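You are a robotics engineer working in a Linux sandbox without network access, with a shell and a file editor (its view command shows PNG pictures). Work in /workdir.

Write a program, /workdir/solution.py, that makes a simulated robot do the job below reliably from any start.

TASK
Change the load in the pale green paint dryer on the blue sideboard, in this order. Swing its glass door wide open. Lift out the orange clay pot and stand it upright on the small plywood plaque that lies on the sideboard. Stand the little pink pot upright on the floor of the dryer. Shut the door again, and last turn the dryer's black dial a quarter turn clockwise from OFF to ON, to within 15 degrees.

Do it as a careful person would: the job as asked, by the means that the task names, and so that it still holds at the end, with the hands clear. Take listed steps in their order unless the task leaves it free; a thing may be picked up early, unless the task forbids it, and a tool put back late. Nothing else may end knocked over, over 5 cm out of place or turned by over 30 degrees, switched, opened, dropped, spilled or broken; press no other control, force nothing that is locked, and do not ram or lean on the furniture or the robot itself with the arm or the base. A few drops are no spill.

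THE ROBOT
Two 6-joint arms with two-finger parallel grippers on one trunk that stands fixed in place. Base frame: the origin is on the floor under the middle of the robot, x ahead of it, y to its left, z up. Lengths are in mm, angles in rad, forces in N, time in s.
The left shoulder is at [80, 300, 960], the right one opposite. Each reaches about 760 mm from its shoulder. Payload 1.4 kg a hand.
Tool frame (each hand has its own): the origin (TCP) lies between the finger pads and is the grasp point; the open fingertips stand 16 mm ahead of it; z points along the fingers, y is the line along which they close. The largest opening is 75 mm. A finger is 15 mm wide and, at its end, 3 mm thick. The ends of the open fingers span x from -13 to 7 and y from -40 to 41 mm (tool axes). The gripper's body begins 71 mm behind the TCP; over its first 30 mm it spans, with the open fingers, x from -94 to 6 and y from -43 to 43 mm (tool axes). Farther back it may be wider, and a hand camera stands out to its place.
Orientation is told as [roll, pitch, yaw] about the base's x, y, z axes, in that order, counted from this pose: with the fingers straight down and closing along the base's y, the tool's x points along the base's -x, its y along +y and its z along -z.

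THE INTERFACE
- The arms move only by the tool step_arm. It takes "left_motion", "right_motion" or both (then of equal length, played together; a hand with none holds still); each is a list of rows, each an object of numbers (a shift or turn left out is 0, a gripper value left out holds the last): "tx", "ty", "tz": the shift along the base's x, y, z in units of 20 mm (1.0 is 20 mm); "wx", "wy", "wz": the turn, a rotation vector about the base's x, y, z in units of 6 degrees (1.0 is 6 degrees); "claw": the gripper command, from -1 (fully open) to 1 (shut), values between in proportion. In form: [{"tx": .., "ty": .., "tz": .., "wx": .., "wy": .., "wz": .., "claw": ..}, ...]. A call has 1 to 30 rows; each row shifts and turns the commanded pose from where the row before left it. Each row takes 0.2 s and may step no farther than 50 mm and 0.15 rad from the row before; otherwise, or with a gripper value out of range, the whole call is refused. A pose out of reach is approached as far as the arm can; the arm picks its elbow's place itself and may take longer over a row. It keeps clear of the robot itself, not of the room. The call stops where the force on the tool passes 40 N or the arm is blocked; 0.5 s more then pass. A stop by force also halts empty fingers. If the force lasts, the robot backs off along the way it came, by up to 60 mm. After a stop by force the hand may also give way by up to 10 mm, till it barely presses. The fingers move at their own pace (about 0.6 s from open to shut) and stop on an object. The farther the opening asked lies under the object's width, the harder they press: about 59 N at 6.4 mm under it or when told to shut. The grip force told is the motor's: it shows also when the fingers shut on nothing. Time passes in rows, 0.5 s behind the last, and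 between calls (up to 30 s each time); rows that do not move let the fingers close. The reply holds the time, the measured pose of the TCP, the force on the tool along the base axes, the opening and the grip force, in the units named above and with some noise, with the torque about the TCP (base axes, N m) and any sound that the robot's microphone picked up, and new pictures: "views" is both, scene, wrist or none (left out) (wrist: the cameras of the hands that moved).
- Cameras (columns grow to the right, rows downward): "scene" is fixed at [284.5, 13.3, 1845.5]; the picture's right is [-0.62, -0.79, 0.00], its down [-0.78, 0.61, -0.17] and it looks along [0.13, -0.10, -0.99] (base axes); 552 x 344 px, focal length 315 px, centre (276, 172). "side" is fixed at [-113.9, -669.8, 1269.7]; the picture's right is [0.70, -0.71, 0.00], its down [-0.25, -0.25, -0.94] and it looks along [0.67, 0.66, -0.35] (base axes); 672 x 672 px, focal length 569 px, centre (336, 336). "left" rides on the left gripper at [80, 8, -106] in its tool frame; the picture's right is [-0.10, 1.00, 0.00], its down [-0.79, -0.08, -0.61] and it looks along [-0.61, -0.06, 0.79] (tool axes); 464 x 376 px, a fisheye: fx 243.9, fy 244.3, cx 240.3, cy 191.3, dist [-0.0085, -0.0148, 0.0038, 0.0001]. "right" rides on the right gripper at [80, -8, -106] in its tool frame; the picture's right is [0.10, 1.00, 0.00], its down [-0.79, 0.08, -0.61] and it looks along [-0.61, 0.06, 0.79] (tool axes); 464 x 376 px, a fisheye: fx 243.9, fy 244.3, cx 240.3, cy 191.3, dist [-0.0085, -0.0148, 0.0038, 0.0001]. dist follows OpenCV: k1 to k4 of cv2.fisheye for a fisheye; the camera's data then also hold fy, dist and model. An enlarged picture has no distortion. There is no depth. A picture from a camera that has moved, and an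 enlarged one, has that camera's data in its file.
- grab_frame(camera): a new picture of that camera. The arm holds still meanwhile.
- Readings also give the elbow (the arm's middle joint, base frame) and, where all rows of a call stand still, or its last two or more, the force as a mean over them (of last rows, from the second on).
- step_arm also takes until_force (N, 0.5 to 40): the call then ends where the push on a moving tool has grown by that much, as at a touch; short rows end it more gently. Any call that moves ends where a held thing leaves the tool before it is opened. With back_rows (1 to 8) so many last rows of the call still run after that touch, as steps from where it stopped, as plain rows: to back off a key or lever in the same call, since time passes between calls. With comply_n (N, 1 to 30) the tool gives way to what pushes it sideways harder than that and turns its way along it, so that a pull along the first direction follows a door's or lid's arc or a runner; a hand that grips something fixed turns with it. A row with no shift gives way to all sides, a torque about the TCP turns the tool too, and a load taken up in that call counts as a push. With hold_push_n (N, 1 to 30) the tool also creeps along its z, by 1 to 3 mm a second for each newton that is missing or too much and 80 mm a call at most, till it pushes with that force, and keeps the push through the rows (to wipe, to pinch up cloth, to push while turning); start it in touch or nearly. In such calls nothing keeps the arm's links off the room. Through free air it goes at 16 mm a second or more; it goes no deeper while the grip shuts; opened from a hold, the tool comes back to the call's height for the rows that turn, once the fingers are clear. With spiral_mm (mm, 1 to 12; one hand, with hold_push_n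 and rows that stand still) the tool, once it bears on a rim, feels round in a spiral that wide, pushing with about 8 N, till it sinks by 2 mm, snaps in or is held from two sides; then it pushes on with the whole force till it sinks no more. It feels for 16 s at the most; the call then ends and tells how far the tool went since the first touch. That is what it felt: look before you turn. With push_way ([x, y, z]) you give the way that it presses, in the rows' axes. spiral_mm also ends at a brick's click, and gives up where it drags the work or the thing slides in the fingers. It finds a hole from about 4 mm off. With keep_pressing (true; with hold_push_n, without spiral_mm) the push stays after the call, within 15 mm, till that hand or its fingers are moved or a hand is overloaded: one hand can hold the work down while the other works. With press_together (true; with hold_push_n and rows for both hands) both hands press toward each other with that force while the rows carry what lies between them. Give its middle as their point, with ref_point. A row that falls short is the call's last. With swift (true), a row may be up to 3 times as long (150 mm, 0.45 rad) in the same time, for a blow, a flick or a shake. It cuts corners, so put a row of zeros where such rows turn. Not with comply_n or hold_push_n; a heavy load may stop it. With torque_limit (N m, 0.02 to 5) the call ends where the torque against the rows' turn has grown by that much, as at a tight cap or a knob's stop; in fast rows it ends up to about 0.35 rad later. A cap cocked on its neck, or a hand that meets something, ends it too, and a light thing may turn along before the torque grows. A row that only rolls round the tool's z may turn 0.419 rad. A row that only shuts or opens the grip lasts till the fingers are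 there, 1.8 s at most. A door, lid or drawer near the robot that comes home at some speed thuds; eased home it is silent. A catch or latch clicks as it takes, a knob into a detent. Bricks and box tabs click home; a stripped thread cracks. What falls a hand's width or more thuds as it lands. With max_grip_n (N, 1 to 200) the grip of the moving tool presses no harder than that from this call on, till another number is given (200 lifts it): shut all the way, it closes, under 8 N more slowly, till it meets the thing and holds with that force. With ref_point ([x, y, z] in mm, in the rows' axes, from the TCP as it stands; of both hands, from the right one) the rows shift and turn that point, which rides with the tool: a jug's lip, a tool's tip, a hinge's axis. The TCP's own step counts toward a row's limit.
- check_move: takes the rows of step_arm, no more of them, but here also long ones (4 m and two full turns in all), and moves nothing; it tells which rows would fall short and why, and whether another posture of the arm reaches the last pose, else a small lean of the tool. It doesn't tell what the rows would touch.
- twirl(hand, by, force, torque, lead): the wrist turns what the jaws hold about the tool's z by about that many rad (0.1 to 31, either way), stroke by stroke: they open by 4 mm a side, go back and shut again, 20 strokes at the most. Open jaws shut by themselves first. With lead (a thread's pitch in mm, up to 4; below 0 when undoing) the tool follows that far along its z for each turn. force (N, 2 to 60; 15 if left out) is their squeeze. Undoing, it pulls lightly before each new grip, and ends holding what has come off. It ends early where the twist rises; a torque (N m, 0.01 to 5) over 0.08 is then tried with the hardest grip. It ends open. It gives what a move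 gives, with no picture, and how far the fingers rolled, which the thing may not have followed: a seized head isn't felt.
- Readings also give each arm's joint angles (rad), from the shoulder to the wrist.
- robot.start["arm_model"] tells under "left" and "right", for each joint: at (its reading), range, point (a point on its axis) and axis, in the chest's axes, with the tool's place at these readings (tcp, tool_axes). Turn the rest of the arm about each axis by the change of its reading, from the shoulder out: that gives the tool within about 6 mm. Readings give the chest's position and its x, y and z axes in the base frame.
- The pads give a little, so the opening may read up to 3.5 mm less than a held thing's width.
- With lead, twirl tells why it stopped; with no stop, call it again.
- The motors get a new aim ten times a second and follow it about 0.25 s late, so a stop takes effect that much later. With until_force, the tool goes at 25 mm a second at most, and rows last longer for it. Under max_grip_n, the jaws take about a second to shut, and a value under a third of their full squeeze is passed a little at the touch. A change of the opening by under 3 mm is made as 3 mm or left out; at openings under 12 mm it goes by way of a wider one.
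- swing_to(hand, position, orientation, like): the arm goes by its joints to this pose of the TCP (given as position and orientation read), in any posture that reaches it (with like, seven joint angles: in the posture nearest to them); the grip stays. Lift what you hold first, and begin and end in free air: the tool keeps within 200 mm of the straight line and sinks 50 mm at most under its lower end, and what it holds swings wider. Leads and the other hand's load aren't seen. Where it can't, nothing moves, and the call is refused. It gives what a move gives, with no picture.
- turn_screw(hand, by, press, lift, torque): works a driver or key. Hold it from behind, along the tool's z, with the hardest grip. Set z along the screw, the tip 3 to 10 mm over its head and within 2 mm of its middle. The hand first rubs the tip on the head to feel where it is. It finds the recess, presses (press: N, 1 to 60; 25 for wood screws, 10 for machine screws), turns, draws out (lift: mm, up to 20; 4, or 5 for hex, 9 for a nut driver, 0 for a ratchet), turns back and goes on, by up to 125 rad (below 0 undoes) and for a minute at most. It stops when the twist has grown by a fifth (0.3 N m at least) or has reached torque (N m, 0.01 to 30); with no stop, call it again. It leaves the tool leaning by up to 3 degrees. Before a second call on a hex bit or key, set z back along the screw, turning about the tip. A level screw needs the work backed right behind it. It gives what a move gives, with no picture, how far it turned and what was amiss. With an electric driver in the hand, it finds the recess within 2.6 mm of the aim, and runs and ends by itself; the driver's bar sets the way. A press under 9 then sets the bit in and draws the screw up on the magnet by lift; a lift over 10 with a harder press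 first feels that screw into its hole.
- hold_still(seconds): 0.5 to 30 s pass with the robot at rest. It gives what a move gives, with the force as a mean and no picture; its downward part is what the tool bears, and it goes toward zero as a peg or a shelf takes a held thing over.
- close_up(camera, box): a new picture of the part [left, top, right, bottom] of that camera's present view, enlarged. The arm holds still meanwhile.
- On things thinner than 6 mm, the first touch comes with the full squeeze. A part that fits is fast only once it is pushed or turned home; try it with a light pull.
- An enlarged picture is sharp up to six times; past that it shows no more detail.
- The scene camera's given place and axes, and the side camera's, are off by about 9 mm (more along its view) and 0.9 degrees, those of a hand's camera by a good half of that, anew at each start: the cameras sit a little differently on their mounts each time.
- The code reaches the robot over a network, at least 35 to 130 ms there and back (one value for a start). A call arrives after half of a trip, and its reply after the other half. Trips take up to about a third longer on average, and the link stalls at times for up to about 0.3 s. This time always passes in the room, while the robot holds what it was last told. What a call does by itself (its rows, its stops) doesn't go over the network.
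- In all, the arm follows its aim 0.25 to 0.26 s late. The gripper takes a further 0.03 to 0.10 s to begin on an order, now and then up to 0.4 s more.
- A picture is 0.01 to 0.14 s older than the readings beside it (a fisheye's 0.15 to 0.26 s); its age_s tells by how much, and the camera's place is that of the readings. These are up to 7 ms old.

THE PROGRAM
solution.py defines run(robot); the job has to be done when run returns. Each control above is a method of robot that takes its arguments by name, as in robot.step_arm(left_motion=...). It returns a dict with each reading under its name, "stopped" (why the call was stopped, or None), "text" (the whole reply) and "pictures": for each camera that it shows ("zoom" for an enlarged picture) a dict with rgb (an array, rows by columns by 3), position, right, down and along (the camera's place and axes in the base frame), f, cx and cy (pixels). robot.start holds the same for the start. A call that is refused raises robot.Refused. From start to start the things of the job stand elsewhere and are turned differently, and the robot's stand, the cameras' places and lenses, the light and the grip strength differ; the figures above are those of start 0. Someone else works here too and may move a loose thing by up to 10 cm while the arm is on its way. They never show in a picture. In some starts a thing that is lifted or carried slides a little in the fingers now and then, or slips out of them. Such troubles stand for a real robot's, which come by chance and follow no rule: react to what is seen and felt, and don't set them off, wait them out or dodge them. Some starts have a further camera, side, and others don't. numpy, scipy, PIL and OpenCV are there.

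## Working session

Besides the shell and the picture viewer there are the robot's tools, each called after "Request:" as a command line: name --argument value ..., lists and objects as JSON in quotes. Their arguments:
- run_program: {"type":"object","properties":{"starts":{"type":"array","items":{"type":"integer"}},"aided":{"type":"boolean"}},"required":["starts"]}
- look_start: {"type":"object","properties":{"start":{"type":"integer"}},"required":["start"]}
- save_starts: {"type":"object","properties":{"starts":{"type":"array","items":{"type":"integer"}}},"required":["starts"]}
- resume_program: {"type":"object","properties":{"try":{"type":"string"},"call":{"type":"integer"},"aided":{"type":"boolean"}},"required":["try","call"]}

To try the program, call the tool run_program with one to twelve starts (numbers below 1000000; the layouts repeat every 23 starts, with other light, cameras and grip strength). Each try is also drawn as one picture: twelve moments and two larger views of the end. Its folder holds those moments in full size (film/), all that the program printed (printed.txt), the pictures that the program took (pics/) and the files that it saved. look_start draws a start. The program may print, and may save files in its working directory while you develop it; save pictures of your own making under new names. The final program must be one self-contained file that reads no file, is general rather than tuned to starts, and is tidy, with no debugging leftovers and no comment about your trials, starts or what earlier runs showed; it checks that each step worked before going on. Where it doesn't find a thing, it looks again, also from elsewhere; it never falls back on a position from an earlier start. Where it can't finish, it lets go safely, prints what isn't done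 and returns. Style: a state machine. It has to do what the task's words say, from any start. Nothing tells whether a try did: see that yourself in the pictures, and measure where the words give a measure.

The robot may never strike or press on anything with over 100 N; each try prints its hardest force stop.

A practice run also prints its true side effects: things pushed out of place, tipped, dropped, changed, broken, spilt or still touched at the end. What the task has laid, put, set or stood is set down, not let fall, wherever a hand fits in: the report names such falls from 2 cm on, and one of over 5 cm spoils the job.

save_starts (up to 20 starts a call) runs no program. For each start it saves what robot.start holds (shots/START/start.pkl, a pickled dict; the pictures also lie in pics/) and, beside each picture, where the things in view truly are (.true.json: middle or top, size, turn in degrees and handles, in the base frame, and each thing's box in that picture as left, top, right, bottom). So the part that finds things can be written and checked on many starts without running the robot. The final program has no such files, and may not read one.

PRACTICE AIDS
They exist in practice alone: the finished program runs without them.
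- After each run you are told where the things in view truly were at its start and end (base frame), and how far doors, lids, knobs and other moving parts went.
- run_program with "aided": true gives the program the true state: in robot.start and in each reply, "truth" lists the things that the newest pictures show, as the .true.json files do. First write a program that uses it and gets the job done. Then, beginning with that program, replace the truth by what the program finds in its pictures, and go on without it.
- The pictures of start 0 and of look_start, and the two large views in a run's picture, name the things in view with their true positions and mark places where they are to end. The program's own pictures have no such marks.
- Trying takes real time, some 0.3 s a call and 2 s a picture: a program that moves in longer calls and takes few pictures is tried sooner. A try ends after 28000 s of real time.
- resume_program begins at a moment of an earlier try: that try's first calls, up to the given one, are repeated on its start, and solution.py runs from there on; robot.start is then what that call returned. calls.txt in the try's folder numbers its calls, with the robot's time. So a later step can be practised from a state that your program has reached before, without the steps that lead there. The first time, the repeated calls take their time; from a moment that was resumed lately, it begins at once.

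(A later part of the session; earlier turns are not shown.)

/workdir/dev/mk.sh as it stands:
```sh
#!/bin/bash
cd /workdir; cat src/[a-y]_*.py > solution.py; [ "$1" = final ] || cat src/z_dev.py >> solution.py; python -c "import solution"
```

```bash
cd /workdir; cat dev/deep.py; cat src/z_dev.py
```

```text
def harness(j, rec):
    """Development only: put the clay pot somewhere deep in the dryer before the job goes on."""
    rng = np.random.default_rng(int(abs(rec.start['left_position'][0] * 1000 + rec.start['right_position'][1] * 77 + rec.start['left_contact_force'][0] * 1234)))
    real = j.unload
    def unload():
        j.unload = real
        pot = j.clay; j.seek(pot)
        for _ in range(80):
            goal = np.array([rng.uniform(30, 135), rng.uniform(-55, 65), 20.])
            if not 50 < apart(goal, [50, 0, 0]) < 100: continue
            here = pot.place; pot.place = goal
            plans = [(j.room.fetch(a, pot), a) for a in j.arms.values()]; pot.place = here
            g, arm = min(plans, key=lambda plan: plan[0].cost if plan[0] else np.inf)
            if not g: continue
            P0 = frame(pot.place, g.pose[:3, :3]) @ inverse(g.held)
            if -inverse(g.held)[0, 3] > 17 and j.room.clearances(through([backed(P0, *st) for st in Room.DEEP], 8), hand(g.opening), pot).min() > 1.5: break
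        g0 = g._replace(pose=frame(pot.place, g.pose[:3, :3]))
        if j.take(arm, pot, g0):
            P = g.pose @ inverse(g.held)
            [arm.reach(shifted(q, Z), 4, 3) for q in through([arm.pose, backed(P, 15), P], 25)]; arm.open(g.opening); pot.lay(goal)
            j.leave(arm, pot, Room.DEEP)
        rec.note('HARNESS', goal, rec.true(pot.name), show=True)
        pot.lay(np.array([50, 0, 20.]))
        return real
    j.unload = unload
    j.load = lambda: None


# ---- development only
import pickle, time
np.set_printoptions(precision=1, suppress=True, linewidth=190)
class Rec:
    def __init__(s, robot):
        s.r = robot; s.start = robot.start; s.Refused = robot.Refused; s.log = [('start', {}, robot.start, '')]; s.notes = []; s.T = {}; s.O = None; s.looks = []; s.last = robot.start
        s.take(robot.start)
        if s.T: s.O = np.array(s.T['dryer dial']['pivot']) + [0, 130, -80]
    def take(s, r): s.T.update({t['name']: t for t in r.get('truth', [])})
    def true(s, name):
        t = s.T.get({'orange pot': 'spare clay pot', 'pink pot': 'painted mini pot', 'plaque': 'spare plaque'}[name])
        if not t: return None
        p = np.r_[np.array(t['centre'][:2]) - s.O[:2], t['foot_top_z'][name == 'plaque'] - 800]
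        if name == 'plaque': y = np.radians(t['yaw']); p -= [3 * np.cos(y), 3 * np.sin(y), 0]
        return p
    def note(s, *a, show=False):
        t = ' '.join(str(x) for x in a); s.notes.append(f"[{len(s.log) - 1} {s.last['time_s']:.0f}s] {t}")
        if show: print(s.notes[-1])
    def __getattr__(s, name):
        def f(**k):
            r = getattr(s.r, name)(**k); s.log.append((name, k, dict(r), '')); s.last = r; s.take(r)
            snd = [l for l in r['text'].split('\n') if any(w in l.lower() for w in ('sound', 'heard', 'stopped', 'reach', 'short'))]
            if snd: s.note('#', snd, show='click' not in str(snd))
            return r
        return f
def run(robot):
    rec = Rec(robot); job = Job(rec)
    def wrap(cls, name, before=None, after=None):
        f = getattr(cls, name)
        def g(self, *a, **k):
            if before: before(self, *a, **k)
            r = f(self, *a, **k)
            if after: after(self, r, *a, **k)
            return r
        setattr(cls, name, g)
    fits = []
    wrap(Matcher, 'fit', after=lambda m, r, *a, **k: fits.append(r))
    for n in ('survey', 'open_door', 'unload', 'load', 'review', 'shut_door', 'switch_on', 'stand_up', 'recover', 'withdraw'): wrap(Job, n, lambda j, n=n: rec.note('==', n))
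    last = {}
    def looked(j, p, arm, **k):
        for th in (j.clay, j.pink, j.plaque):
            t = rec.true(th.name)
            if t is None: continue
            if th in last and apart(t, last[th]) > 4 and not (last.get('held') is th or arm.pot is th): rec.note('MOVED', th.name, last[th], t, 'hand', arm.pose[:3, 3], show=True)
            last[th] = t
        last['held'] = arm.pot
        f = fits[-1]; rec.looks.append(dict(k=len(rec.log) - 1, side=arm.side, C=j.belief.camera(p), M=j.belief.mount(p), tool=arm.pose, state=j.belief.state.copy(), cover=j.belief.cover.copy(), bodies=j.bodies(), fit=tuple(f), T=dict(rec.T), O=rec.O, held=arm.held if arm.pot else None))
        rec.note('look', arm.side, f.found.sum(), f.seen.sum(), arm.pose[:3, 3], 'w', arm.reading.width, 'F', arm.reading.force, 'door %.1f' % j.belief.door, rec.T.get('dryer door', {}).get('now'))
    wrap(Job, 'look', after=looked)
    def sighted(j, r, thing, p):
        t = rec.true(thing.name); e = None if t is None or not r else (apply(upright(thing.place, thing.yaw) @ thing.rest, Z * thing.radius * .85) - t) * [1, 1, 0] if isinstance(thing, Fallen) else thing.place - t
        rec.note('   sight', thing.name, f'FALLEN {thing.yaw:.0f}' if isinstance(thing, Fallen) else '', thing.place if r else None, 'true', t, 'err', e, show=e is not None and np.abs(e).max() > 7)
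    wrap(Job, 'sight', after=sighted)
    wrap(Job, 'take', lambda j, arm, pot, p, **k: rec.note('take', arm.side, pot.name, pot.place, f'{p.cost:.0f}/y{heading(p.pose):.0f}/p{np.degrees(np.arcsin(-p.held[2,2])):.0f}/h{inverse(p.held)[2,3]:.0f}/r{np.degrees(np.arcsin(p.held[1,2])):.0f}/a{p.approach[1][1]}/s{-inverse(p.held)[0,3]:.0f}', show=True))
    def inspected(j, p, arm):
        P = arm.pose @ arm.held; t = rec.true(arm.pot.name)
        if last.get('origin') is arm.origin and (np.linalg.norm(gap(last['h'], arm.held)[:3]) > 4 or t is not None and np.linalg.norm(t - P[:3, 3]) > 6): rec.note('SLID', arm.pot.name, gap(last['h'], arm.held) * [1, 1, 1, 57, 57, 57], 'err', t is not None and P[:3, 3] - t, show=True)
        last['origin'], last['h'] = arm.origin, arm.held
        rec.note('   held', arm.held[:3, 3], 'at', P[:3, 3], 'lean', np.degrees(P[:2, 2]), 'true', t, rec.T.get('spare clay pot' if arm.pot is j.clay else 'painted mini pot', {}).get('tilt'))
    wrap(Job, 'inspect', after=inspected)
    wrap(Job, 'let_go', lambda j, arm: rec.note('let_go', (arm.pose @ arm.held)[:3, 3], arm.reading.force))
    wrap(Belief, 'rediscover', after=lambda b, r, *a: r and rec.note('REDISCOVERED', b.state[:9], show=True))
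    wrap(Job, 'peek', lambda j, arm: rec.note('peek'))
    wrap(Belief, 'dial', after=lambda b, r, p: rec.note('dial', r, rec.T.get('dryer dial', {}).get('now')))
    wrap(Arm, 'close', after=lambda a, r, f: rec.note('close', r))
    wrap(Arm, 'learn', lambda a: rec.note('      miss', gap(a.reading.pose, a.chain.forward(a.goal))[:3]))
    wrap(Trouble, '__init__', lambda t, why: rec.note('TROUBLE', why))
    if 'harness' in globals(): harness(job, rec)
    try: job.run()
    finally:
        print('calls', len(rec.log), 'time', rec.last['time_s'])
        pickle.dump(rec.log, open('log.pkl', 'wb')); pickle.dump(rec.looks, open('looks.pkl', 'wb')); open('notes.txt', 'w').write('\n'.join(rec.notes) + '\n')
```

```bash
cd /workdir; cat src/g_job.py
```

```text
# ---------------------------------------------------------------- the job

def on_handle(angle):
    """The tool's pose when it holds the handle of a door that is open by so many degrees."""
    return aim(apply(swung(angle), GRIP), -15 - .28 * angle, 18)


class Job:
    """The state machine: each state looks, does or checks one step, and returns the state that follows."""
    STEPS = ['open the door', 'stand the orange pot on the plaque', 'stand the pink pot in the dryer',
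             'shut the door', 'turn the dial']
    WIDE = 106
    # Places for a pot: on the dryer's floor, at that floor's front, and for handing over.
    INSIDE = [[x, y, FLOOR] for x in (54, 46, 39) for y in (5, -12, 22)]
    SILL = [40, 5, FLOOR]
    STAGE = [[x, y, 0] for x in (-54, -64) for y in (-20, -50, 10)]
    # Place, yaw and pitch from which to look for the dryer (base frame, mirrored for the right hand) and for things.
    SURVEY = [([330, 220, 1000], 18, 16), ([300, 260, 1040], 10, 8),
              ([330, 170, 1040], 28, 20), ([290, 300, 1000], 0, 20)]
    LOOKOUTS = [('right', [-130, -310, 190], 0, 50), ('right', [-150, -450, 150], -10, 50),
                ('left', [-120, 10, 110], -12, 33), ('right', [-160, -220, 130], 5, 50),
                ('right', [-200, -90, 150], 15, 50), ('left', [-210, 30, 270], -15, 60),
                ('right', [-190, -560, 170], -25, 50), ('right', [-50, -330, 150], 10, 40)]

    def __init__(self, robot):
        self.robot, self.belief = robot, Belief(robot.start)
        self.arms = {side: Arm(robot, side, self.belief) for side in ('left', 'right')}
        self.left, self.right = self.arms.values()
        self.clay, self.pink, self.plaque = clay_pot(), pink_pot(), Plaque()
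        self.room = Room(self.belief, [self.clay, self.pink], self.plaque)
        self.active, self.tipped, self.oriented, self.done = None, None, False, 0
        self.faults = Trouble, robot.Refused, ValueError, cv2.error  # the last two: a picture with nothing to fit

    def run(self):
        """Go from state to state until the job is done or the troubles go on too long."""
        state, troubles = self.survey, Counter()
        for _ in range(50):
            try:
                state = state()
            except self.faults as trouble:
                print('Trouble:', trouble)
                state = self.recover
                troubles[str(trouble)] += 1
            if state is None or troubles.total() > 12 or 4 in troubles.values():
                break
        self.withdraw()
        print('Not done: ' + ', '.join(self.STEPS[self.done:]) if self.STEPS[self.done:] else 'The job is done.')

    def next_step(self):
        steps = self.open_door, self.unload, self.load, self.shut_door, self.switch_on, None
        return self.stand_up if self.tipped else steps[self.done]

    def advance(self):
        self.done += 1
        return self.next_step()

    # ------------------------------------------------------------ states

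    def survey(self):
        """Each hand finds its own fingertips and the dryer."""
        for arm in self.arms.values() if self.active else ():
            self.park(arm)
        for arm in self.arms.values():
            calibrated = False
            for k, (place, yaw, pitch) in enumerate(self.SURVEY):
                arm.drive(blend(arm.command, aim(np.multiply(place, [1, arm.sign, 1]), -yaw * arm.sign, pitch), 30))
                picture = arm.picture()
                calibrated = calibrated or self.belief.calibrate(picture)
                if self.active:
                    found = self.belief.rediscover(picture, range(0, 111, 5))
                else:
                    found = (calibrated or k > 1) and self.belief.acquire(picture)
                if found:
                    break
            else:
                raise Trouble(f'the {arm.side} hand does not see the dryer')
        self.oriented = True
        return self.next_step()

    def open_door(self):
        """Swing the door until it shows wide open."""
        if self.belief.door > 95:
            return self.advance()
        self.seek(self.pink, self.plaque)
        self.swing(self.WIDE)
        return self.open_door

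    def unload(self):
        """Move the orange pot until it shows on the plaque."""
        self.seek(self.clay, self.plaque)
        if apart(self.clay.place, self.plaque.place) < 12:
            return self.advance()
        self.shift(self.clay, lambda: [self.plaque.place])
        return self.unload

    def load(self):
        """Move the pink pot until it shows on the dryer's floor."""
        self.seek(self.pink)
        if (np.abs(self.pink.place - [80, 5, FLOOR]) < [52, 65, 5]).all():
            return self.review
        self.shift(self.pink, lambda: self.INSIDE)
        return self.load

    def review(self):
        """Before the door is shut, see that the orange pot still stands on the plaque."""
        self.clay.known = False
        self.seek(self.clay)
        if apart(self.clay.place, self.plaque.place) < 20:
            return self.advance()
        self.plaque.known, self.done = False, 1
        return self.unload

    def shut_door(self):
        """Swing the door until it shows shut."""
        if self.belief.door < 2.5:
            return self.advance()
        self.belief.expect_door(self.belief.door, 4)
        self.swing(-2)
        return self.shut_door

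    def switch_on(self):
        """Turn the dial until its mark shows at ON."""
        arm = self.right
        self.travel(arm, Room.FACING_DIAL, Room.OFF_RIDGE)
        angle = self.belief.dial(self.look(arm, must_match=True))
        if angle is None:
            arm.reach(backed(Room.FACING_DIAL, -25, 12))
            angle = self.belief.dial(self.look(arm, must_match=True))
        if angle is None:
            raise Trouble("the dial's mark does not show")
        if angle > 81:
            return self.advance()
        self.twist(arm, angle)
        return self.switch_on

    def stand_up(self):
        """Take a pot that has tipped over by its band, and set it on its foot where the arm has room to turn it."""
        arm, pot, fallen, self.tipped = self.right, self.tipped, self.tipped.fallen, None
        fallen.known = False
        self.seek(fallen)
        pot.known = self.sight(pot, self.look(self.active)) and pot.share > fallen.share
        if not pot.known:
            pot.place = fallen.place
            take, put = self.room.righting(arm, pot)
            if self.take(arm, fallen, take, stages=(4, 0)):
                arm.pot, arm.origin, arm.held = pot, pot.place, put.held
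                lifted, halfway = shifted(arm.pose, 28 * Z), inverse(aim(fallen.middle, 0, 36))
                arm.follow(through([arm.pose, lifted, lifted @ take.held @ inverse(halfway)], 8))
                way = self.room.carriage(arm, halfway, put.pose) or self.lose(pot, 'cannot be carried as it lies')
                arm.follow(through([arm.pose, *way, shifted(put.pose, 18 * Z) @ inverse(put.held)], 13))
                self.release(arm)
        return self.next_step()

    def recover(self):
        """Free the working hand, and take up the first step that is not done."""
        arm = self.active
        if arm and arm.pot:
            with suppress(*self.faults):
                self.bring(arm, lambda: [*self.STAGE, arm.origin])
            self.release(arm)
        elif arm:
            arm.open(75 if 0 < self.done < 3 else 45)
        return self.next_step() if self.oriented else self.survey

    # ------------------------------------------------------------ looking

    def bodies(self, ignored=None):
        """The pots' hulls, which hide what lies behind them."""
        poses = {pot: frame(pot.place) for pot in self.room.pots if pot.known}
        poses.update({arm.pot: arm.pose @ arm.held for arm in self.arms.values() if arm.pot})
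        return [apply(pose, pot.hull()) for pot, pose in poses.items() if pot is not ignored]

    def look(self, arm, must_match=False):
        """Take a picture and correct the belief by it."""
        picture, bodies = arm.picture(), self.bodies()
        if self.belief.observe(picture, bodies):
            return picture
        if self.belief.rediscover(picture, [self.belief.door], bodies):
            for thing in self.clay, self.pink, self.plaque:
                thing.known = False
        elif must_match:
            self.oriented = False
            raise Trouble('the dryer does not show where it was expected')
        return picture

    def sight(self, thing, picture):
        """Find a thing in a picture, near its place if that is known and in view; tells whether it shows."""
        view = inverse(self.belief.camera(picture))
        picture, places = picture.without(self.bodies(thing), view, 3), self.room.ground(thing)
        if thing.place is not None:
            pixels = picture.project(apply(view, thing.place + thing.probes()[0]))
            in_view = sample(picture.free, pixels[None]).mean() > .5 and thing.faces(inverse(view)[:3, 3], thing.place)
            places = places[apart(places, thing.place) < (130 * in_view if thing.known else 220)]
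        return thing.find(picture, view, places)

    def check(self, thing, picture):
        """Tells whether a thing shows as it should; a pot that shows on its side is a trouble."""
        thing.known = self.sight(thing, picture)
        if not thing.known and thing.fallen and thing.place is not None:
            thing.fallen.place, thing.fallen.known = thing.place, False
            if self.sight(thing.fallen, picture):
                self.tipped, thing.place = thing, thing.fallen.place
                raise Trouble(f'the {thing.name} has tipped over')
        return thing.known

    def lookouts(self, thing):
        """The arms and poses from which to look for a thing, the most promising first."""
        spot = thing.place if thing.place is not None else np.array([0, 0 if thing is self.clay else -320, 0])
        found = [(self.arms[side], aim(*pose)) for side, *pose in self.LOOKOUTS]
        found.sort(key=lambda lookout: abs(lookout[1][1, 3] - spot[1]))
        if thing.place is not None and spot[2] < FLOOR - 3:
            nearest = min(self.arms.values(), key=lambda arm: apart(arm.pose[:3, 3], spot))
            yaw = nearest.bearing(spot)
            found[:0] = [(nearest, backed(aim(spot, yaw, pitch), *way)) for pitch, *way in thing.views]
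        return [(arm, pose) for arm, pose in found
                if arm.reaches([pose]) and self.room.clearances([pose], hand(75)).min() > 15]

    def seek(self, *things):
        """Look from one place after another for those of the things whose place is not known."""
        for thing in things:
            for arm, pose in [] if thing.known else self.lookouts(thing):
                self.travel(arm, pose)
                picture = self.look(arm)
                for other in things:
                    if not other.known:
                        self.check(other, picture)
                if thing.known:
                    break
            if not thing.known:
                raise Trouble(f'the {thing.name} is not to be found')

    def lose(self, thing, why):
        thing.known = False
        raise Trouble(f'the {thing.name} {why}')

    # ------------------------------------------------------------ moving

    def park(self, arm):
        """Bring an empty hand back to the trunk."""
        if not arm.parked:
            arm.follow(self.room.passage(arm, inverse(self.belief.site()) @ aim([320, 300 * arm.sign, 1080], 0, 35)))
            if arm.adrift:
                arm.resume()
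            arm.parked = True

    def travel(self, arm, pose, width=75):
        """Bring an empty hand to a pose, with the other one out of the way."""
        self.park(self.right if arm is self.left else self.left)
        self.active = arm
        if np.linalg.norm(gap(arm.pose, pose)[:3]) > 8:
            arm.follow(self.room.passage(arm, pose))
            if arm.adrift:
                arm.resume()
                arm.move(pose, 15)
        arm.open(width)

    def swing(self, goal):
        """Take the door by its handle and swing it to an angle."""
        arm = self.left
        self.travel(arm, backed(on_handle(self.belief.door), 90, 25), 45)
        self.look(arm, must_match=True)
        arm.reach(backed(on_handle(self.belief.door), 40), tolerance=5)
        self.look(arm, must_match=True)
        start = self.belief.door
        arm.reach(on_handle(start), tolerance=2.5)
        self.oriented = False
        try:
            if not 6 < arm.close(20) < 15:
                raise Trouble("the fingers missed the door's handle")
            angles = np.r_[-2:10:1, 10:self.WIDE + 1:3]
            angles = angles[angles > start] if goal > start else angles[angles < start][::-1]
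            arm.follow([on_handle(angle) for angle in [*angles, goal]])
            self.oriented = arm.reading.width > 6
        finally:
            misses = [apart(apply(swung(angle), GRIP), arm.pose[:3, 3]) for angle in range(111)]
            self.belief.expect_door(np.argmin(misses), 3)
            self.belief.allow_slide(2)
            arm.open(45)
            arm.move(backed(arm.pose, 55), 10)
        if not self.oriented:
            raise Trouble("the door's handle slipped out of the fingers")
        self.look(arm, must_match=True)

    def twist(self, arm, angle):
        """Take the dial by its ridge and turn it from this angle to its stop."""
        start, way, out = self.room.twisting(arm, angle if angle > 10 else 0)
        arm.reach(start, tolerance=3)
        self.look(arm, must_match=True)
        arm.reach(way[0], 6, 1.5)
        if not 6 < arm.close(20) < 16:
            raise Trouble('the fingers missed the dial')
        arm.follow(way)
        arm.open(Room.OFF_RIDGE)
        arm.follow(through([arm.pose, *out], 12))

    def shift(self, pot, goals):
        """Carry a pot to one of the goals, or else bring it to where a better grasp can be taken."""
        plan = self.choose(pot, goals, Room.TIGHT)
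        if not plan and pot.place[2] > FLOOR - 5 and apart(pot.place, self.SILL) > 15:
            return self.draw(pot)
        arm, grasp, targets = plan or self.choose(pot, goals, Room.TOO_TIGHT) or self.lose(pot, 'cannot be reached')
        if self.take(arm, pot, grasp):
            arm.pot, arm.origin, arm.held = pot, pot.place, inverse(arm.pose) @ frame(pot.place, grasp.pose[:3, :3])
            arm.reach(shifted(arm.pose, 6 * Z), 4, 4)
            self.bring(arm, targets)
            self.release(arm)

    def choose(self, pot, goals, limit):
        """The arm and the grasp that serve best, and their targets: the goals, or the stage in front of the dryer."""
        plans = []
        for targets, extra in [(goals, 0)] + [(lambda: self.STAGE, 120)] * int(apart(pot.place, self.STAGE).min() > 12):
            for arm in sorted(self.arms.values(), key=lambda arm: abs(arm.bearing(pot.place))):
                if any(cost < extra + 150 for cost, *_ in plans):
                    break
                grasp = self.room.transfer(arm, pot, targets(), limit)
                if grasp:
                    plans.append((grasp.cost + extra, arm, grasp, targets))
        return min(plans, key=lambda plan: plan[0])[1:] if plans else None

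    def draw(self, pot):
        """Slide a pot from the back or the side of the dryer's floor to its front, never bearing down on it."""
        plans = [(self.room.fetch(arm, pot), arm) for arm in self.arms.values()]
        grasp, arm = min(plans, key=lambda plan: plan[0].cost if plan[0] else np.inf)
        if not grasp:
            self.lose(pot, 'cannot be reached')
        if self.take(arm, pot, grasp, stages=(4, 2, 1, 0), leeway=5):
            put = self.room.grasp(arm, pot, grasp.held, [self.SILL + Z], grasp.approach, Room.BRUSHING) or grasp
            start, goal = (upright(place + 1.5 * Z, heading(end.pose)) @ inverse(grasp.held)
                           for place, end in ((pot.place, grasp), (self.SILL, put)))
            try:
                for pose in through([start, backed(start, 12), goal], 20):
                    arm.reach(pose, 5, 2.5)
                pot.lay(np.r_[(arm.pose @ grasp.held)[:2, 3], FLOOR])
            finally:
                arm.open(min(pot.opening, grasp.opening + 6))
            self.leave(arm, pot, grasp.approach)

    def take(self, arm, pot, grasp, stages=(4, 2, 0), leeway=12):
        """Close in on a pot, looking at each stage, and grip it; gives up where it stands elsewhere by now."""
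        def stage(k):
            return backed(frame(pot.place, grasp.pose[:3, :3]) @ inverse(grasp.held), *grasp.approach[k])
        self.travel(arm, stage(4), grasp.opening)
        for last, k in zip(stages, stages[1:]):
            if not self.check(pot, self.look(arm)):
                raise Trouble(f'the {pot.name} is not where it was')
            if apart(pot.place, grasp.pose[:3, 3]) > leeway:
                return False
            arm.reach(stage(k), tolerance=2 + k, by=map(stage, range(last - 1, k, -1)))
        if not grasp.opening - 21 < arm.close(15) < 2 * pot.radius + 1.5:
            arm.open(grasp.opening)
            arm.follow(through([arm.pose, *map(stage, range(1, 5))], 10))
            self.lose(pot, 'was missed by the fingers')
        return True

    def inspect(self, arm):
        """See that a pot is still in the hand, and how it lies there."""
        pot, picture = arm.pot, self.look(arm)
        pot.lay((arm.pose @ arm.held)[:3, 3])
        held = pot.in_hand(picture, self.belief.mount(picture), arm.held)
        if held is not None and arm.reading.width > pot.radius:
            arm.held, arm.span = moved(arm.held, gap(arm.held, held) * [1, 1, 1, 0, 1, 0]), arm.reading.width
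        if not arm.holds():
            raise Trouble(f'the {pot.name} slipped out of the fingers')
        return picture

    def bring(self, arm, goals):
        """Carry the held pot in short stretches, looking after each, to just over one of the goals."""
        pot, sure = arm.pot, False
        for _ in range(14):
            picture = self.inspect(arm)
            for other in self.room.pots:
                if other is not pot and other.known and apart(other.place, pot.place) < 200:
                    self.sight(other, picture)
            if apart(goals()[0], self.plaque.place) < 1 and apart(pot.place, self.plaque.place) < 200:
                before, seen = self.plaque.place, self.sight(self.plaque, picture)
                near = apart(pot.place, self.plaque.place) < 75
                sure = near and (seen or sure) and apart(before, self.plaque.place) < 12
                if near and not sure and pot.place[2] < 45:
                    sure = self.peek(arm)
            put, way = self.room.delivery(arm, goals())
            if np.abs(gap(arm.pose @ put.held, put.pose)[:3] / [4, 4, 30]).max() < 1:
                arm.held = put.held
                return
            count = len(way) if len(way) < 9 else min(14, len(way) - 5)
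            arm.follow(through([arm.pose, *way[:count]], 13))
            arm.learn()
        raise Trouble(f'the {pot.name} does not get to its place')

    def peek(self, arm):
        """Raise a low hand with its load until its camera sees the plaque; tells whether that lies as last seen."""
        before = self.plaque.place
        for _ in range(3):
            arm.move(shifted(arm.pose, 20 * Z), 10)
            if self.sight(self.plaque, self.inspect(arm)):
                return apart(before, self.plaque.place) < 12
        self.lose(self.plaque, 'is not where it lay')

    def let_go(self, arm):
        """Lower the held pot onto what is under it, and open the hand."""
        pot, foot = arm.pot, arm.pose @ arm.held
        places = self.room.ground(pot)
        ground = places[apart(places, foot[:3, 3]).argmin(), 2]
        with suppress(*self.faults):
            for _ in range(3 * arm.holds()):
                arm.move(upright([*foot[:2, 3], ground - 2], heading(foot)) @ inverse(arm.held), 4)
                arm.learn()
                if (arm.pose @ arm.held)[2, 3] < ground + 1.5:
                    break
        pot.lay(np.r_[(arm.pose @ arm.held)[:2, 3], ground])
        arm.pot = None
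        arm.open(pot.opening)

    def release(self, arm):
        pot = arm.pot
        self.let_go(arm)
        self.leave(arm, pot, Room.LEVEL)

    def leave(self, arm, pot, way):
        """Draw the open hand back from a pot, and see that it stands."""
        arm.follow(through([backed(arm.pose, *step) for step in way], 10))
        picture = self.look(arm)
        if apart(pot.place, self.plaque.place) < 100:
            self.check(self.plaque, picture)
        if not self.check(pot, picture):
            raise Trouble(f'the {pot.name} does not stand where it left the hand')

    def withdraw(self):
        """Set down whatever is still held, and take both hands away."""
        for arm in self.arms.values() if self.active else ():
            with suppress(*self.faults):
                if arm.pot:
                    self.let_go(arm)
                self.park(arm)


def run(robot):
    Job(robot).run()
```

```bash
cd /workdir; cat src/f_plan.py src/e_arm.py
```

```text
# ---------------------------------------------------------------- keeping clear

def shell(*sections):
    """Points on the surface of a body through rectangular sections, each given as z, two x and two y."""
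    points = []
    for near, far in zip(sections, sections[1:]):
        cuts = np.linspace(near, far, int(abs(near[0] - far[0]) / 15) + 2)
        for k, (z, *sides) in enumerate(cuts):
            xs, ys = np.meshgrid(*(np.linspace(a, b, int(abs(b - a) / 16) + 2) for a, b in (sides[:2], sides[2:])))
            outer = np.isin(xs, sides[:2]) | np.isin(ys, sides[2:]) | (k == 0)
            points.append(np.c_[xs[outer], ys[outer], np.full(outer.sum(), z)])
    return np.vstack(points)


def drum(middle, axis, radius, length):
    """Points on the side of a cylinder that lies along the tool's x, y or z."""
    ring = [np.roll([0, np.cos(a), np.sin(a)], axis) * radius for a in np.arange(0, 2 * np.pi, np.pi / 8)]
    stations = np.linspace(-length / 2, length / 2, length // 12 + 2)
    return np.vstack([middle + np.eye(3)[axis] * along + ring for along in stations])


@lru_cache
def hand(width):
    """Points on a gripper, its wrist and its camera, in the tool's frame."""
    finger = shell((16, -6, 7, 0, 3), (-20, -46, 8, 0, 14), (-54, -91, 8, 0, 24), (-66, -91, 8, 0, 26)) + Y * width / 2
    body = (shell((-70, -92, 8, -44, 44), (-85, -92, 8, -44, 44)),
            shell((-85, -91, -70, -22, 22), (-115, -91, -70, -22, 22)))
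    wrist = drum([-44, 0, -140], 2, 29, 110), drum([-118.5, 0, -166.5], 0, 28.5, 63), drum([-44, 0, -240], 1, 32, 70)
    camera = drum([86, 0, -113], 1, 16.5, 36), np.linspace([0, 0, -122], [75, 0, -112], 6)
    return np.vstack([finger, finger * [1, -1, 1], *body, *wrist, *camera])


def strain(clearances, ease):
    """The cost of passing obstacles at these distances; it fades over some times the ease."""
    return 2000 * np.exp(-clearances / ease).sum(-1)


# The pot's pose in the site frame and in the tool's frame, the way in and the fingers' opening.
Grasp = namedtuple('Grasp', 'cost pose held approach opening')


class Room:
    """Chooses grasps and ways that keep a hand and its load clear of what stands about."""
    # Ways from a grasp outward: how far back and how far up.
    LEVEL = (0, 0), (22, 4), (45, 12), (62, 30), (78, 55)
    STEEP = (0, 0), (12, 16), (30, 34), (48, 48), (68, 62)
    DEEP = (0, 0), (25, 0), (55, 1), (115, 5), (145, 30)
    # Kinds of grasp: extra cost, way in, pitches, and the rise and roll of the grip.
    GRASPS = [(0, LEVEL, (27, 30, 33, 37, 42, 49), .25, 0), (80, LEVEL, (24, 27, 30, 33, 37, 42, 49), .4, 0),
              (80, STEEP, (32, 37, 42, 49, 57, 67), .25, 0), (130, STEEP, (32, 37, 42, 49, 57), .42, 9),
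              (130, STEEP, (32, 37, 42, 49, 57), .42, -9), (190, STEEP, (32, 37, 42, 49, 57), .42, 16),
              (190, STEEP, (32, 37, 42, 49, 57), .42, -16)]
    # Pitches and heights over the dryer's floor at which the hand fits between its ceiling and the sideboard.
    FLAT = (15, 51.6), (17, 47.8), (20, 43), (24, 36)
    # Ways of setting a pot down: extra cost, degrees of lean and mm over the ground.
    CONCESSIONS = [(0, 0, 0), (200, 3, 0), (200, -3, 0), (250, 0, 4),
                   (400, 3, 4), (400, -3, 4), (500, 7, 2), (500, -7, 2)]
    # The height at which a pot clears the plaque even if it sinks in the fingers.
    OVER_PLAQUE = 26
    # The costs up to which a way is tight, barely free, or may brush the dryer.
    TIGHT, TOO_TIGHT, BRUSHING = 400, 1300, 3600
    # The pose from which the dial is read, and the fingers' opening round its ridge.
    FACING_DIAL, OFF_RIDGE = aim(DIAL - 85 * X, 0, 20), 30

    def __init__(self, belief, pots, plaque):
        self.belief, self.pots, self.plaque = belief, pots, plaque

    def fixtures(self):
        """The obstacles that stay in place: each one's frame, its box and the radius that widens it sideways."""
        front, back, end = self.belief.state[[Belief.FRONT, Belief.BACK, Belief.END]]
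        found = [(self.belief.sideboard(), np.array([[front, -1000, -400], [back, end, 0]]), 0), (np.eye(4), KNOB, 0)]
        for axis, side in ((0, 1), (1, 0), (1, 1), (2, 0), (2, 1)):
            wall = BODY.copy()
            wall[1 - side, axis] = CAVITY[side, axis]
            found.append((np.eye(4), wall, 0))
        return found + [(swung(self.belief.door), box, 0) for box in (DOOR, HANDLE)]

    def loose(self, ignored):
        """The pots and the plaque as obstacles."""
        return [(frame(thing.place * [1, 1, thing is not self.plaque]), np.outer([0, thing.height], Z), thing.radius)
                for thing in (*self.pots, self.plaque) if thing.place is not None and thing is not ignored]

    def clearances(self, poses, points, ignored=None, fixtures=True):
        """How far points that ride on each of the poses stay from each obstacle."""
        poses, points, columns = np.array(poses), np.c_[points, np.ones(len(points))].T.astype(np.float32), []
        for pose, box, radius in (self.fixtures() if fixtures else []) + self.loose(ignored):
            local = (frame(-box.mean(0)) @ inverse(pose) @ poses)[:, :3].astype(np.float32) @ points
            half = np.float32(np.ptp(box, axis=0)[:, None] / 2)
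            x, y, z = np.square((np.abs(local) - half).clip(0)).transpose(1, 0, 2)
            level = np.square((np.sqrt(x + y) - radius).clip(0)) if radius else x + y
            columns.append(np.sqrt((level + z).min(1)))
        return np.stack(columns, 1)

    def ground(self, thing):
        """The places at which a thing may stand."""
        front, back, end = self.belief.state[[Belief.FRONT, Belief.BACK, Belief.END]]
        xs, ys = np.meshgrid(np.arange(front, min(back, 220), 5), np.arange(-720, end, 5))
        places = apply(self.belief.sideboard(), np.c_[xs.ravel(), ys.ravel(), np.zeros(xs.size)])
        inside, covered = (((places > box[0]) & (places < box[1]))[:, :2].all(1) for box in (CAVITY, BODY))
        places[inside, 2] = FLOOR
        places = places[inside | ~covered]
        if thing is self.plaque:
            places = places[places[:, 2] == 0] + Z * thing.height
        elif self.plaque.place is not None:
            places[apart(places, self.plaque.place) < 35, 2] = self.plaque.height
        return places

    def grasp(self, arm, pot, held, places, approach, limit, opening=None, turns=range(-55, 56, 5)):
        """The best upright pose of a pot, on one of the places, that an open hand reaches and leaves freely."""
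        opening, spare = opening or pot.opening, 0 if approach is self.DEEP else 4
        options = [(rank, turned, upright(place, arm.bearing(place) + turned))
                   for rank, place in enumerate(places) for turned in turns]
        ways = [[backed(pose @ inverse(held), *step) for step in ((0, spare), *approach)] for _, _, pose in options]
        gaps = self.clearances(np.concatenate(ways), hand(opening), pot).reshape(len(ways), len(ways[0]), -1).min(1)
        extras, best = np.array([6 * rank + (turned / 9) ** 2 for rank, turned, _ in options]), None
        for bound, k in sorted(zip(strain(gaps, 2.5) + extras, range(len(ways)))):
            if bound < limit and arm.reaches([shifted(ways[k][0], spare * (2 * X + Z)), *ways[k]]):
                least = self.clearances(through(ways[k], 8), hand(opening), pot).min(0).clip(None, gaps[k])
                cost = strain(least, 2.5) + extras[k]
                if cost < limit and least.min() > 1:
                    best, limit = Grasp(cost, options[k][2], held, approach, opening), cost
        return best

    def fetch(self, arm, pot):
        """The best flat grasp of a pot deep in the dryer or by its wall, short of its middle if need be; or None."""
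        options = []
        for (pitch, height), short in product(self.FLAT, (0, 8, 14, 19, 23, 27, 30)):
            beyond = max(0, short - 15) / pot.radius
            opening, extra = 2 * pot.radius * np.sqrt(1 - beyond ** 2) + 6, 8 * short + 12000 * beyond ** 2
            limit = min([self.BRUSHING] + [option.cost - extra for option in options])
            if height < pot.height + 5 and (beyond == 0 or height > pot.band):
                held = inverse(aim([-short, 0, height], 0, pitch))
                grasp = self.grasp(arm, pot, held, [pot.place], self.DEEP, limit, opening)
                options += [grasp._replace(cost=grasp.cost + extra)] if grasp else []
        return min(options, key=lambda option: option.cost, default=None)

    def transfer(self, arm, pot, places, limit):
        """The best grasp of a pot that lets the arm set it on one of the places, or None."""
        options = []
        for extra, approach, pitches, *grip in self.GRASPS:
            if any(option.cost < 2.2 * extra for option in options):
                break
            for pitch in pitches:
                take = self.grasp(arm, pot, pot.grip(pitch, *grip), [pot.place], approach, limit)
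                put = take and self.grasp(arm, pot, take.held, places, self.LEVEL, self.TIGHT)
                if put:
                    options.append(take._replace(cost=take.cost + put.cost + extra + ((pitch - 38) / 4) ** 2))
        return min(options, key=lambda option: option.cost, default=None)

    def righting(self, arm, pot):
        """The best grasp of a fallen pot by its band, and the pose in which the hand then stands it up."""
        fallen, options = pot.fallen, []
        places = np.array([[x, y, 0] for y in range(-60, -560, -25) for x in (-64, -78)])
        gaps = self.clearances([upright(place + 5 * Z, arm.bearing(place)) for place in places], fallen.points, pot)
        places = sorted(places[gaps.min(1) > 4], key=lambda place: abs(arm.bearing(place) - 8))
        turns = [(fallen.yaw - arm.bearing(fallen.place) + 180) % 360 - 180]
        for pitch in range(-3, 22, 6):
            held = inverse(aim(fallen.middle, 0, pitch))
            take = self.grasp(arm, pot, held, [fallen.place], self.STEEP, self.TOO_TIGHT, turns=turns)
            put = take and self.grasp(arm, pot, held @ fallen.rest, places, self.LEVEL, self.TIGHT, turns=(-20, 0, 20))
            options += [(take.cost + put.cost + 3 * abs(pitch - 9), take, put)] if put else []
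        if not options:
            raise Trouble(f'the {pot.name} cannot be stood up as it lies')
        return min(options, key=lambda option: option[0])[1:]

    def delivery(self, arm, places):
        """How to set the held pot on one of the places, and the way there; if need be it leans or hovers a little."""
        options = []
        for extra, lean, hover in self.CONCESSIONS:
            limit = min([self.TOO_TIGHT] + [put.cost - extra for put, _ in options])
            held = arm.held @ frame(-hover * Z, turn(Y * np.radians(lean)))
            put = limit > 0 and self.grasp(arm, arm.pot, held, places, self.LEVEL, limit)
            way = put and self.carriage(arm, held, put.pose)
            if way:
                options.append((put._replace(cost=put.cost + extra), way))
        if not options:
            raise Trouble(f'the {arm.pot.name} cannot be set down as it is held')
        return options[-1]

    def carriage(self, arm, held, goal):
        """The tool's poses on the lowest clear way that takes the held pot to just over an upright pose, or None."""
        start, tool = arm.pose @ held, inverse(held)
        points = apply(tool, np.vstack([hand(round(arm.reading.width)), apply(arm.held, arm.pot.hull())]))
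        heights = np.array([12, 18, 24, 26, 29, 33, 42, 54, 68, 82])
        (x0, y0), (x1, y1), options = start[:2, 3], goal[:2, 3], []
        for lane in [None] + [-78, -66, -45, -15, 20] * int(abs(y1 - y0) > 40):
            corners = np.array([[x0, y0], [x1, y1]] if lane is None else [[x0, y0], [lane, y0], [lane, y1], [x1, y1]])
            legs = [np.linspace(a, b, int(apart(a, b) / 12) + 1, endpoint=False) for a, b in zip(corners, corners[1:])]
            track = np.vstack([*legs, corners[-1]])
            strides = np.r_[0, apart(track[1:], track[:-1])]
            progress = np.r_[0, np.cumsum(np.abs(np.diff(track, axis=0)) @ [.2, 1] + 1e-6)]
            yaws = np.interp(progress, progress[[0, -1]], [heading(start), heading(goal)])
            poses = np.array([[upright([*place, z], yaw) for z in heights] for place, yaw in zip(track, yaws)])
            costs = strain(self.clearances(np.concatenate(poses), points, arm.pot), 2).reshape(len(track), -1) + heights
            costs += 60 * np.outer(apart(track, self.plaque.place[:2]) < 85, heights < self.OVER_PLAQUE)
            chosen = range(len(track)), ndimage.maximum_filter1d(costs.argmin(1), 3)
            if costs[chosen][2:].max(initial=0) < self.TOO_TIGHT:
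                options.append((costs[chosen] @ strides, [pose @ tool for pose in poses[chosen]]))
        return next((way for _, way in sorted(options, key=lambda option: option[0]) if arm.reaches(way, 5)), None)

    def twisting(self, arm, angle):
        """Where to look from, how to turn the dial from an angle to its stop, and the way out, clear of the pots."""
        options, angles = [], np.radians([*np.linspace(angle, 93, 24), 45, 98])
        for yaw, pitch in product((0, -5, -10, -15, -20), (12, 6, 0)):
            grasp = aim(DIAL + [-30, 0, 1], yaw, pitch)
            *way, midway, beyond = (about(DIAL, X * turned) @ grasp for turned in angles)
            out = [shifted(way[-1], -20 * X), shifted(midway, -40 * X), self.FACING_DIAL]
            gaps = np.vstack([self.clearances(poses, hand(width), fixtures=False)
                              for poses, width in ((way, 10), (through([way[-1], *out], 12), self.OFF_RIDGE))]).min(0)
            if gaps.min() > 0 and arm.reaches([*way, beyond, shifted(out[0], -15 * X)]):
                options.append((strain(gaps, 2.5) - yaw - 3 * pitch, backed(way[0], 24, 12 - pitch), way, out))
        if not options:
            raise Trouble('there is no room for the hand to turn the dial')
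        return min(options, key=lambda option: option[0])[1:]

    def passage(self, arm, goal):
        """The poses of the best way of an empty hand to a pose: straight, or back, up, over and down."""
        start, points, options = arm.pose, hand(round(arm.reading.width)), []
        exits = start, backed(start, 55), backed(start, 130), shifted(start, -90 * X)
        for *ends, height in product(exits, (goal, backed(goal, 55)), (0, 120, 200, 290)):
            tops = [shifted(pose, Z * max(0, height - pose[2, 3])) for pose in ends]
            corners = [start, ends[0], *tops, ends[1], goal]
            way = [start] + through(corners, 18)
            gaps = self.clearances(way, points)
            if (gaps >= np.minimum(3, gaps[[0, -1]].min(0) - 1)).all():
                options.append((len(way) + strain(gaps, 4).sum(), corners))
        for _, corners in sorted(options, key=lambda option: option[0]):
            way = through(corners, 22)
            if arm.reaches(way, 3):
                return way
        raise Trouble(f'there is no clear way for the {arm.side} hand')


# ---------------------------------------------------------------- the arms

def blend(start, end, pace):
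    """The poses of a straight way, at most pace mm and a matching turn apart."""
    step = gap(start, end)
    count = int(max(np.linalg.norm(step[:3]) / pace, np.linalg.norm(step[3:]) / min(.1, pace / 200))) + 1
    return [moved(start, step * (k + 1) / count) for k in range(count)]


def through(corners, pace):
    """The poses of a way through some corners."""
    legs = [leg for leg in zip(corners, corners[1:]) if not np.allclose(*leg, rtol=0, atol=1e-6)]
    return [pose for leg in legs for pose in blend(*leg, pace)]


def shifted(pose, shift):
    return frame(shift) @ pose


def backed(pose, distance, rise=0):
    """A tool pose drawn back level by so many mm, and raised."""
    ahead = pose[:3, 2] * [1, 1, 0]
    return shifted(pose, Z * rise - distance * ahead / np.linalg.norm(ahead))


def upright(place, yaw):
    return frame(place, turn(Z * np.radians(yaw)))


def heading(pose):
    return np.degrees(np.arctan2(pose[1, 0], pose[0, 0]))


def apart(one, other):
    """The level distance between two places."""
    return np.linalg.norm(np.subtract(one, other)[..., :2], axis=-1)


class Arm:
    """Moves one tool to true poses in the site frame, leading each joint by the slack of its friction."""
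    SLACK = np.array([.003, .011, .007, .006, .003, .004])

    def __init__(self, robot, side, belief):
        self.robot, self.side, self.belief, self.chain = robot, side, belief, belief.chains[side]
        self.sign = 1 if side == 'left' else -1
        self.reading = Reading(robot.start, side)
        self.command, self.goal = self.reading.pose, self.reading.joints
        self.slack, self.rising = np.array([-self.SLACK, self.SLACK]), np.zeros(6, int)
        self.stopped, self.adrift, self.parked = None, False, False
        self.pot = self.held = self.origin = None  # the load, its pose in the tool's frame and where it came from
        self.span = 0                              # how wide the fingers stood when they were last known to hold it

    @property
    def pose(self):
        return self.belief.tool(self.side, self.reading)

    def bearing(self, place):
        """The yaw, in degrees, at which the arm points straight at a place."""
        way = place - apply(inverse(self.belief.site()) @ self.chain.chest, self.chain.points[0])
        return np.degrees(np.arctan2(way[1], way[0]))

    def course(self, poses, leeway):
        """The joints' readings for some poses in turn; None if one is farther out of reach than the leeway."""
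        course, site, offsets = [self.reading.joints], self.belief.site(), self.belief.state[Belief.OFFSETS[self.side]]
        for pose in poses:
            joints, miss = self.chain.solve(site @ pose, course[-1], offsets)
            if miss > leeway:
                return None
            course.append(joints)
        return course

    def reaches(self, poses, leeway=.3):
        return self.course(poses, leeway) is not None

    def call(self, rows, views='none', **options):
        """Send rows, and note the readings and any stop."""
        reply = self.robot.step_arm(**{self.side + '_motion': rows}, views=views, **options)
        self.reading = Reading(reply, self.side)
        self.stopped = reply['stopped'] or next((key for key in reply if 'out of reach' in key), None)
        if self.stopped:
            self.reading = Reading(self.robot.hold_still(seconds=1), self.side)
            self.command, self.adrift = self.reading.pose, True
            self.span = np.inf if 'left the tool' in self.stopped else self.span
        return reply

    def resume(self):
        """A stop leaves the robot's own aim unsure: take it from where a move through free air has ended."""
        self.call([{}] * 3)
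        self.command, self.adrift = moved(self.command, gap(self.chain.forward(self.goal), self.reading.pose)), False

    def drive(self, commands):
        """Send poses as the readings count them."""
        rows, self.parked = [], False
        for command in through([self.command, *commands], 45):
            step = gap(self.command, command)
            values = np.r_[step[:3] / 20, np.degrees(step[3:]) / 6].tolist()
            rows.append(dict(zip(('tx', 'ty', 'tz', 'wx', 'wy', 'wz'), values)))
            self.command = command
        rows.append({})
        for first in range(0, len(rows), 30):
            self.call(rows[first:first + 30])
            if self.stopped:
                raise Trouble(f'the {self.side} hand was stopped: {self.stopped}')

    def follow(self, poses):
        """Go through true poses."""
        joints, commands = self.course(poses, 7), []
        if joints is None:
            raise Trouble(f'the {self.side} hand cannot reach {poses[-1][:3, 3].round()}')
        for before, self.goal in zip(joints, joints[1:]):
            self.rising = np.where(np.abs(self.goal - before) > .001, self.goal > before, self.rising)
            commands.append(self.chain.forward(self.goal + self.slack[self.rising, range(6)]))
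        self.drive(commands)

    def move(self, pose, pace):
        self.follow(blend(self.pose, pose, pace))

    def learn(self):
        """Correct the slack by how far the joints fell short of a slow move through free air."""
        self.slack[self.rising, range(6)] += .7 * (self.goal - self.reading.joints)
        self.slack = self.slack.clip(np.outer([-3.5, -1], self.SLACK), np.outer([1, 3.5], self.SLACK))

    def reach(self, pose, pace=10, tolerance=1.8, by=()):
        """Go to a pose and correct the miss; a miss that stays comes from a touch, and tells nothing of the slack."""
        slack = self.slack.copy()
        for k in range(4):
            self.follow(through([self.pose, *(() if k else by), pose], pace))
            self.learn()
            if np.linalg.norm(gap(self.pose, pose)[:3]) < tolerance:
                return
        self.slack = slack

    def open(self, width=75):
        if abs(self.reading.width - width) > 2:
            self.call([{'claw': 1 - width / 37.5}, {}, {}, {}])

    def close(self, force):
        """Grip with a force; tells the width of what is held."""
        self.call([{'claw': 1}, {}, {}, {}, {}], max_grip_n=force)
        self.span = self.reading.width
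        return self.span

    def holds(self):
        """Whether the fingers still stand as they did on their load."""
        return abs(self.reading.width - self.span) < 6

    def picture(self):
        return Picture(self.call([{}], views='wrist'), self.side)
```

```bash
cd /workdir; sed -e 's/goal = np.array(\[rng.uniform(30, 135), rng.uniform(-55, 65), 20.\])/goal = np.array([rng.uniform(35, 100), rng.uniform(-56, -40), 20.])/' -e 's/if not 50 < apart/if not 40 < apart/' -e 's/if j.take(arm, pot, g0):/if j.take(arm, pot, g0, stages=(4, 2, 1, 0), leeway=5):/' dev/deep.py > dev/deep_right.py; dev/mk.sh; cat dev/deep_right.py >> solution.py; python -c "import solution"; grep -n "goal = \|j.take" dev/deep_right.py; grep -n "draw\|take \|MOVED" runs/*/*175*/notes.txt 2>/dev/null | head; ls runs | tail -5
```

```text
10:            goal = np.array([rng.uniform(35, 100), rng.uniform(-56, -40), 20.])
19:        if j.take(arm, pot, g0, stages=(4, 2, 1, 0), leeway=5):
040_start182
040_start183
041_start128
041_start175
041_start178
```

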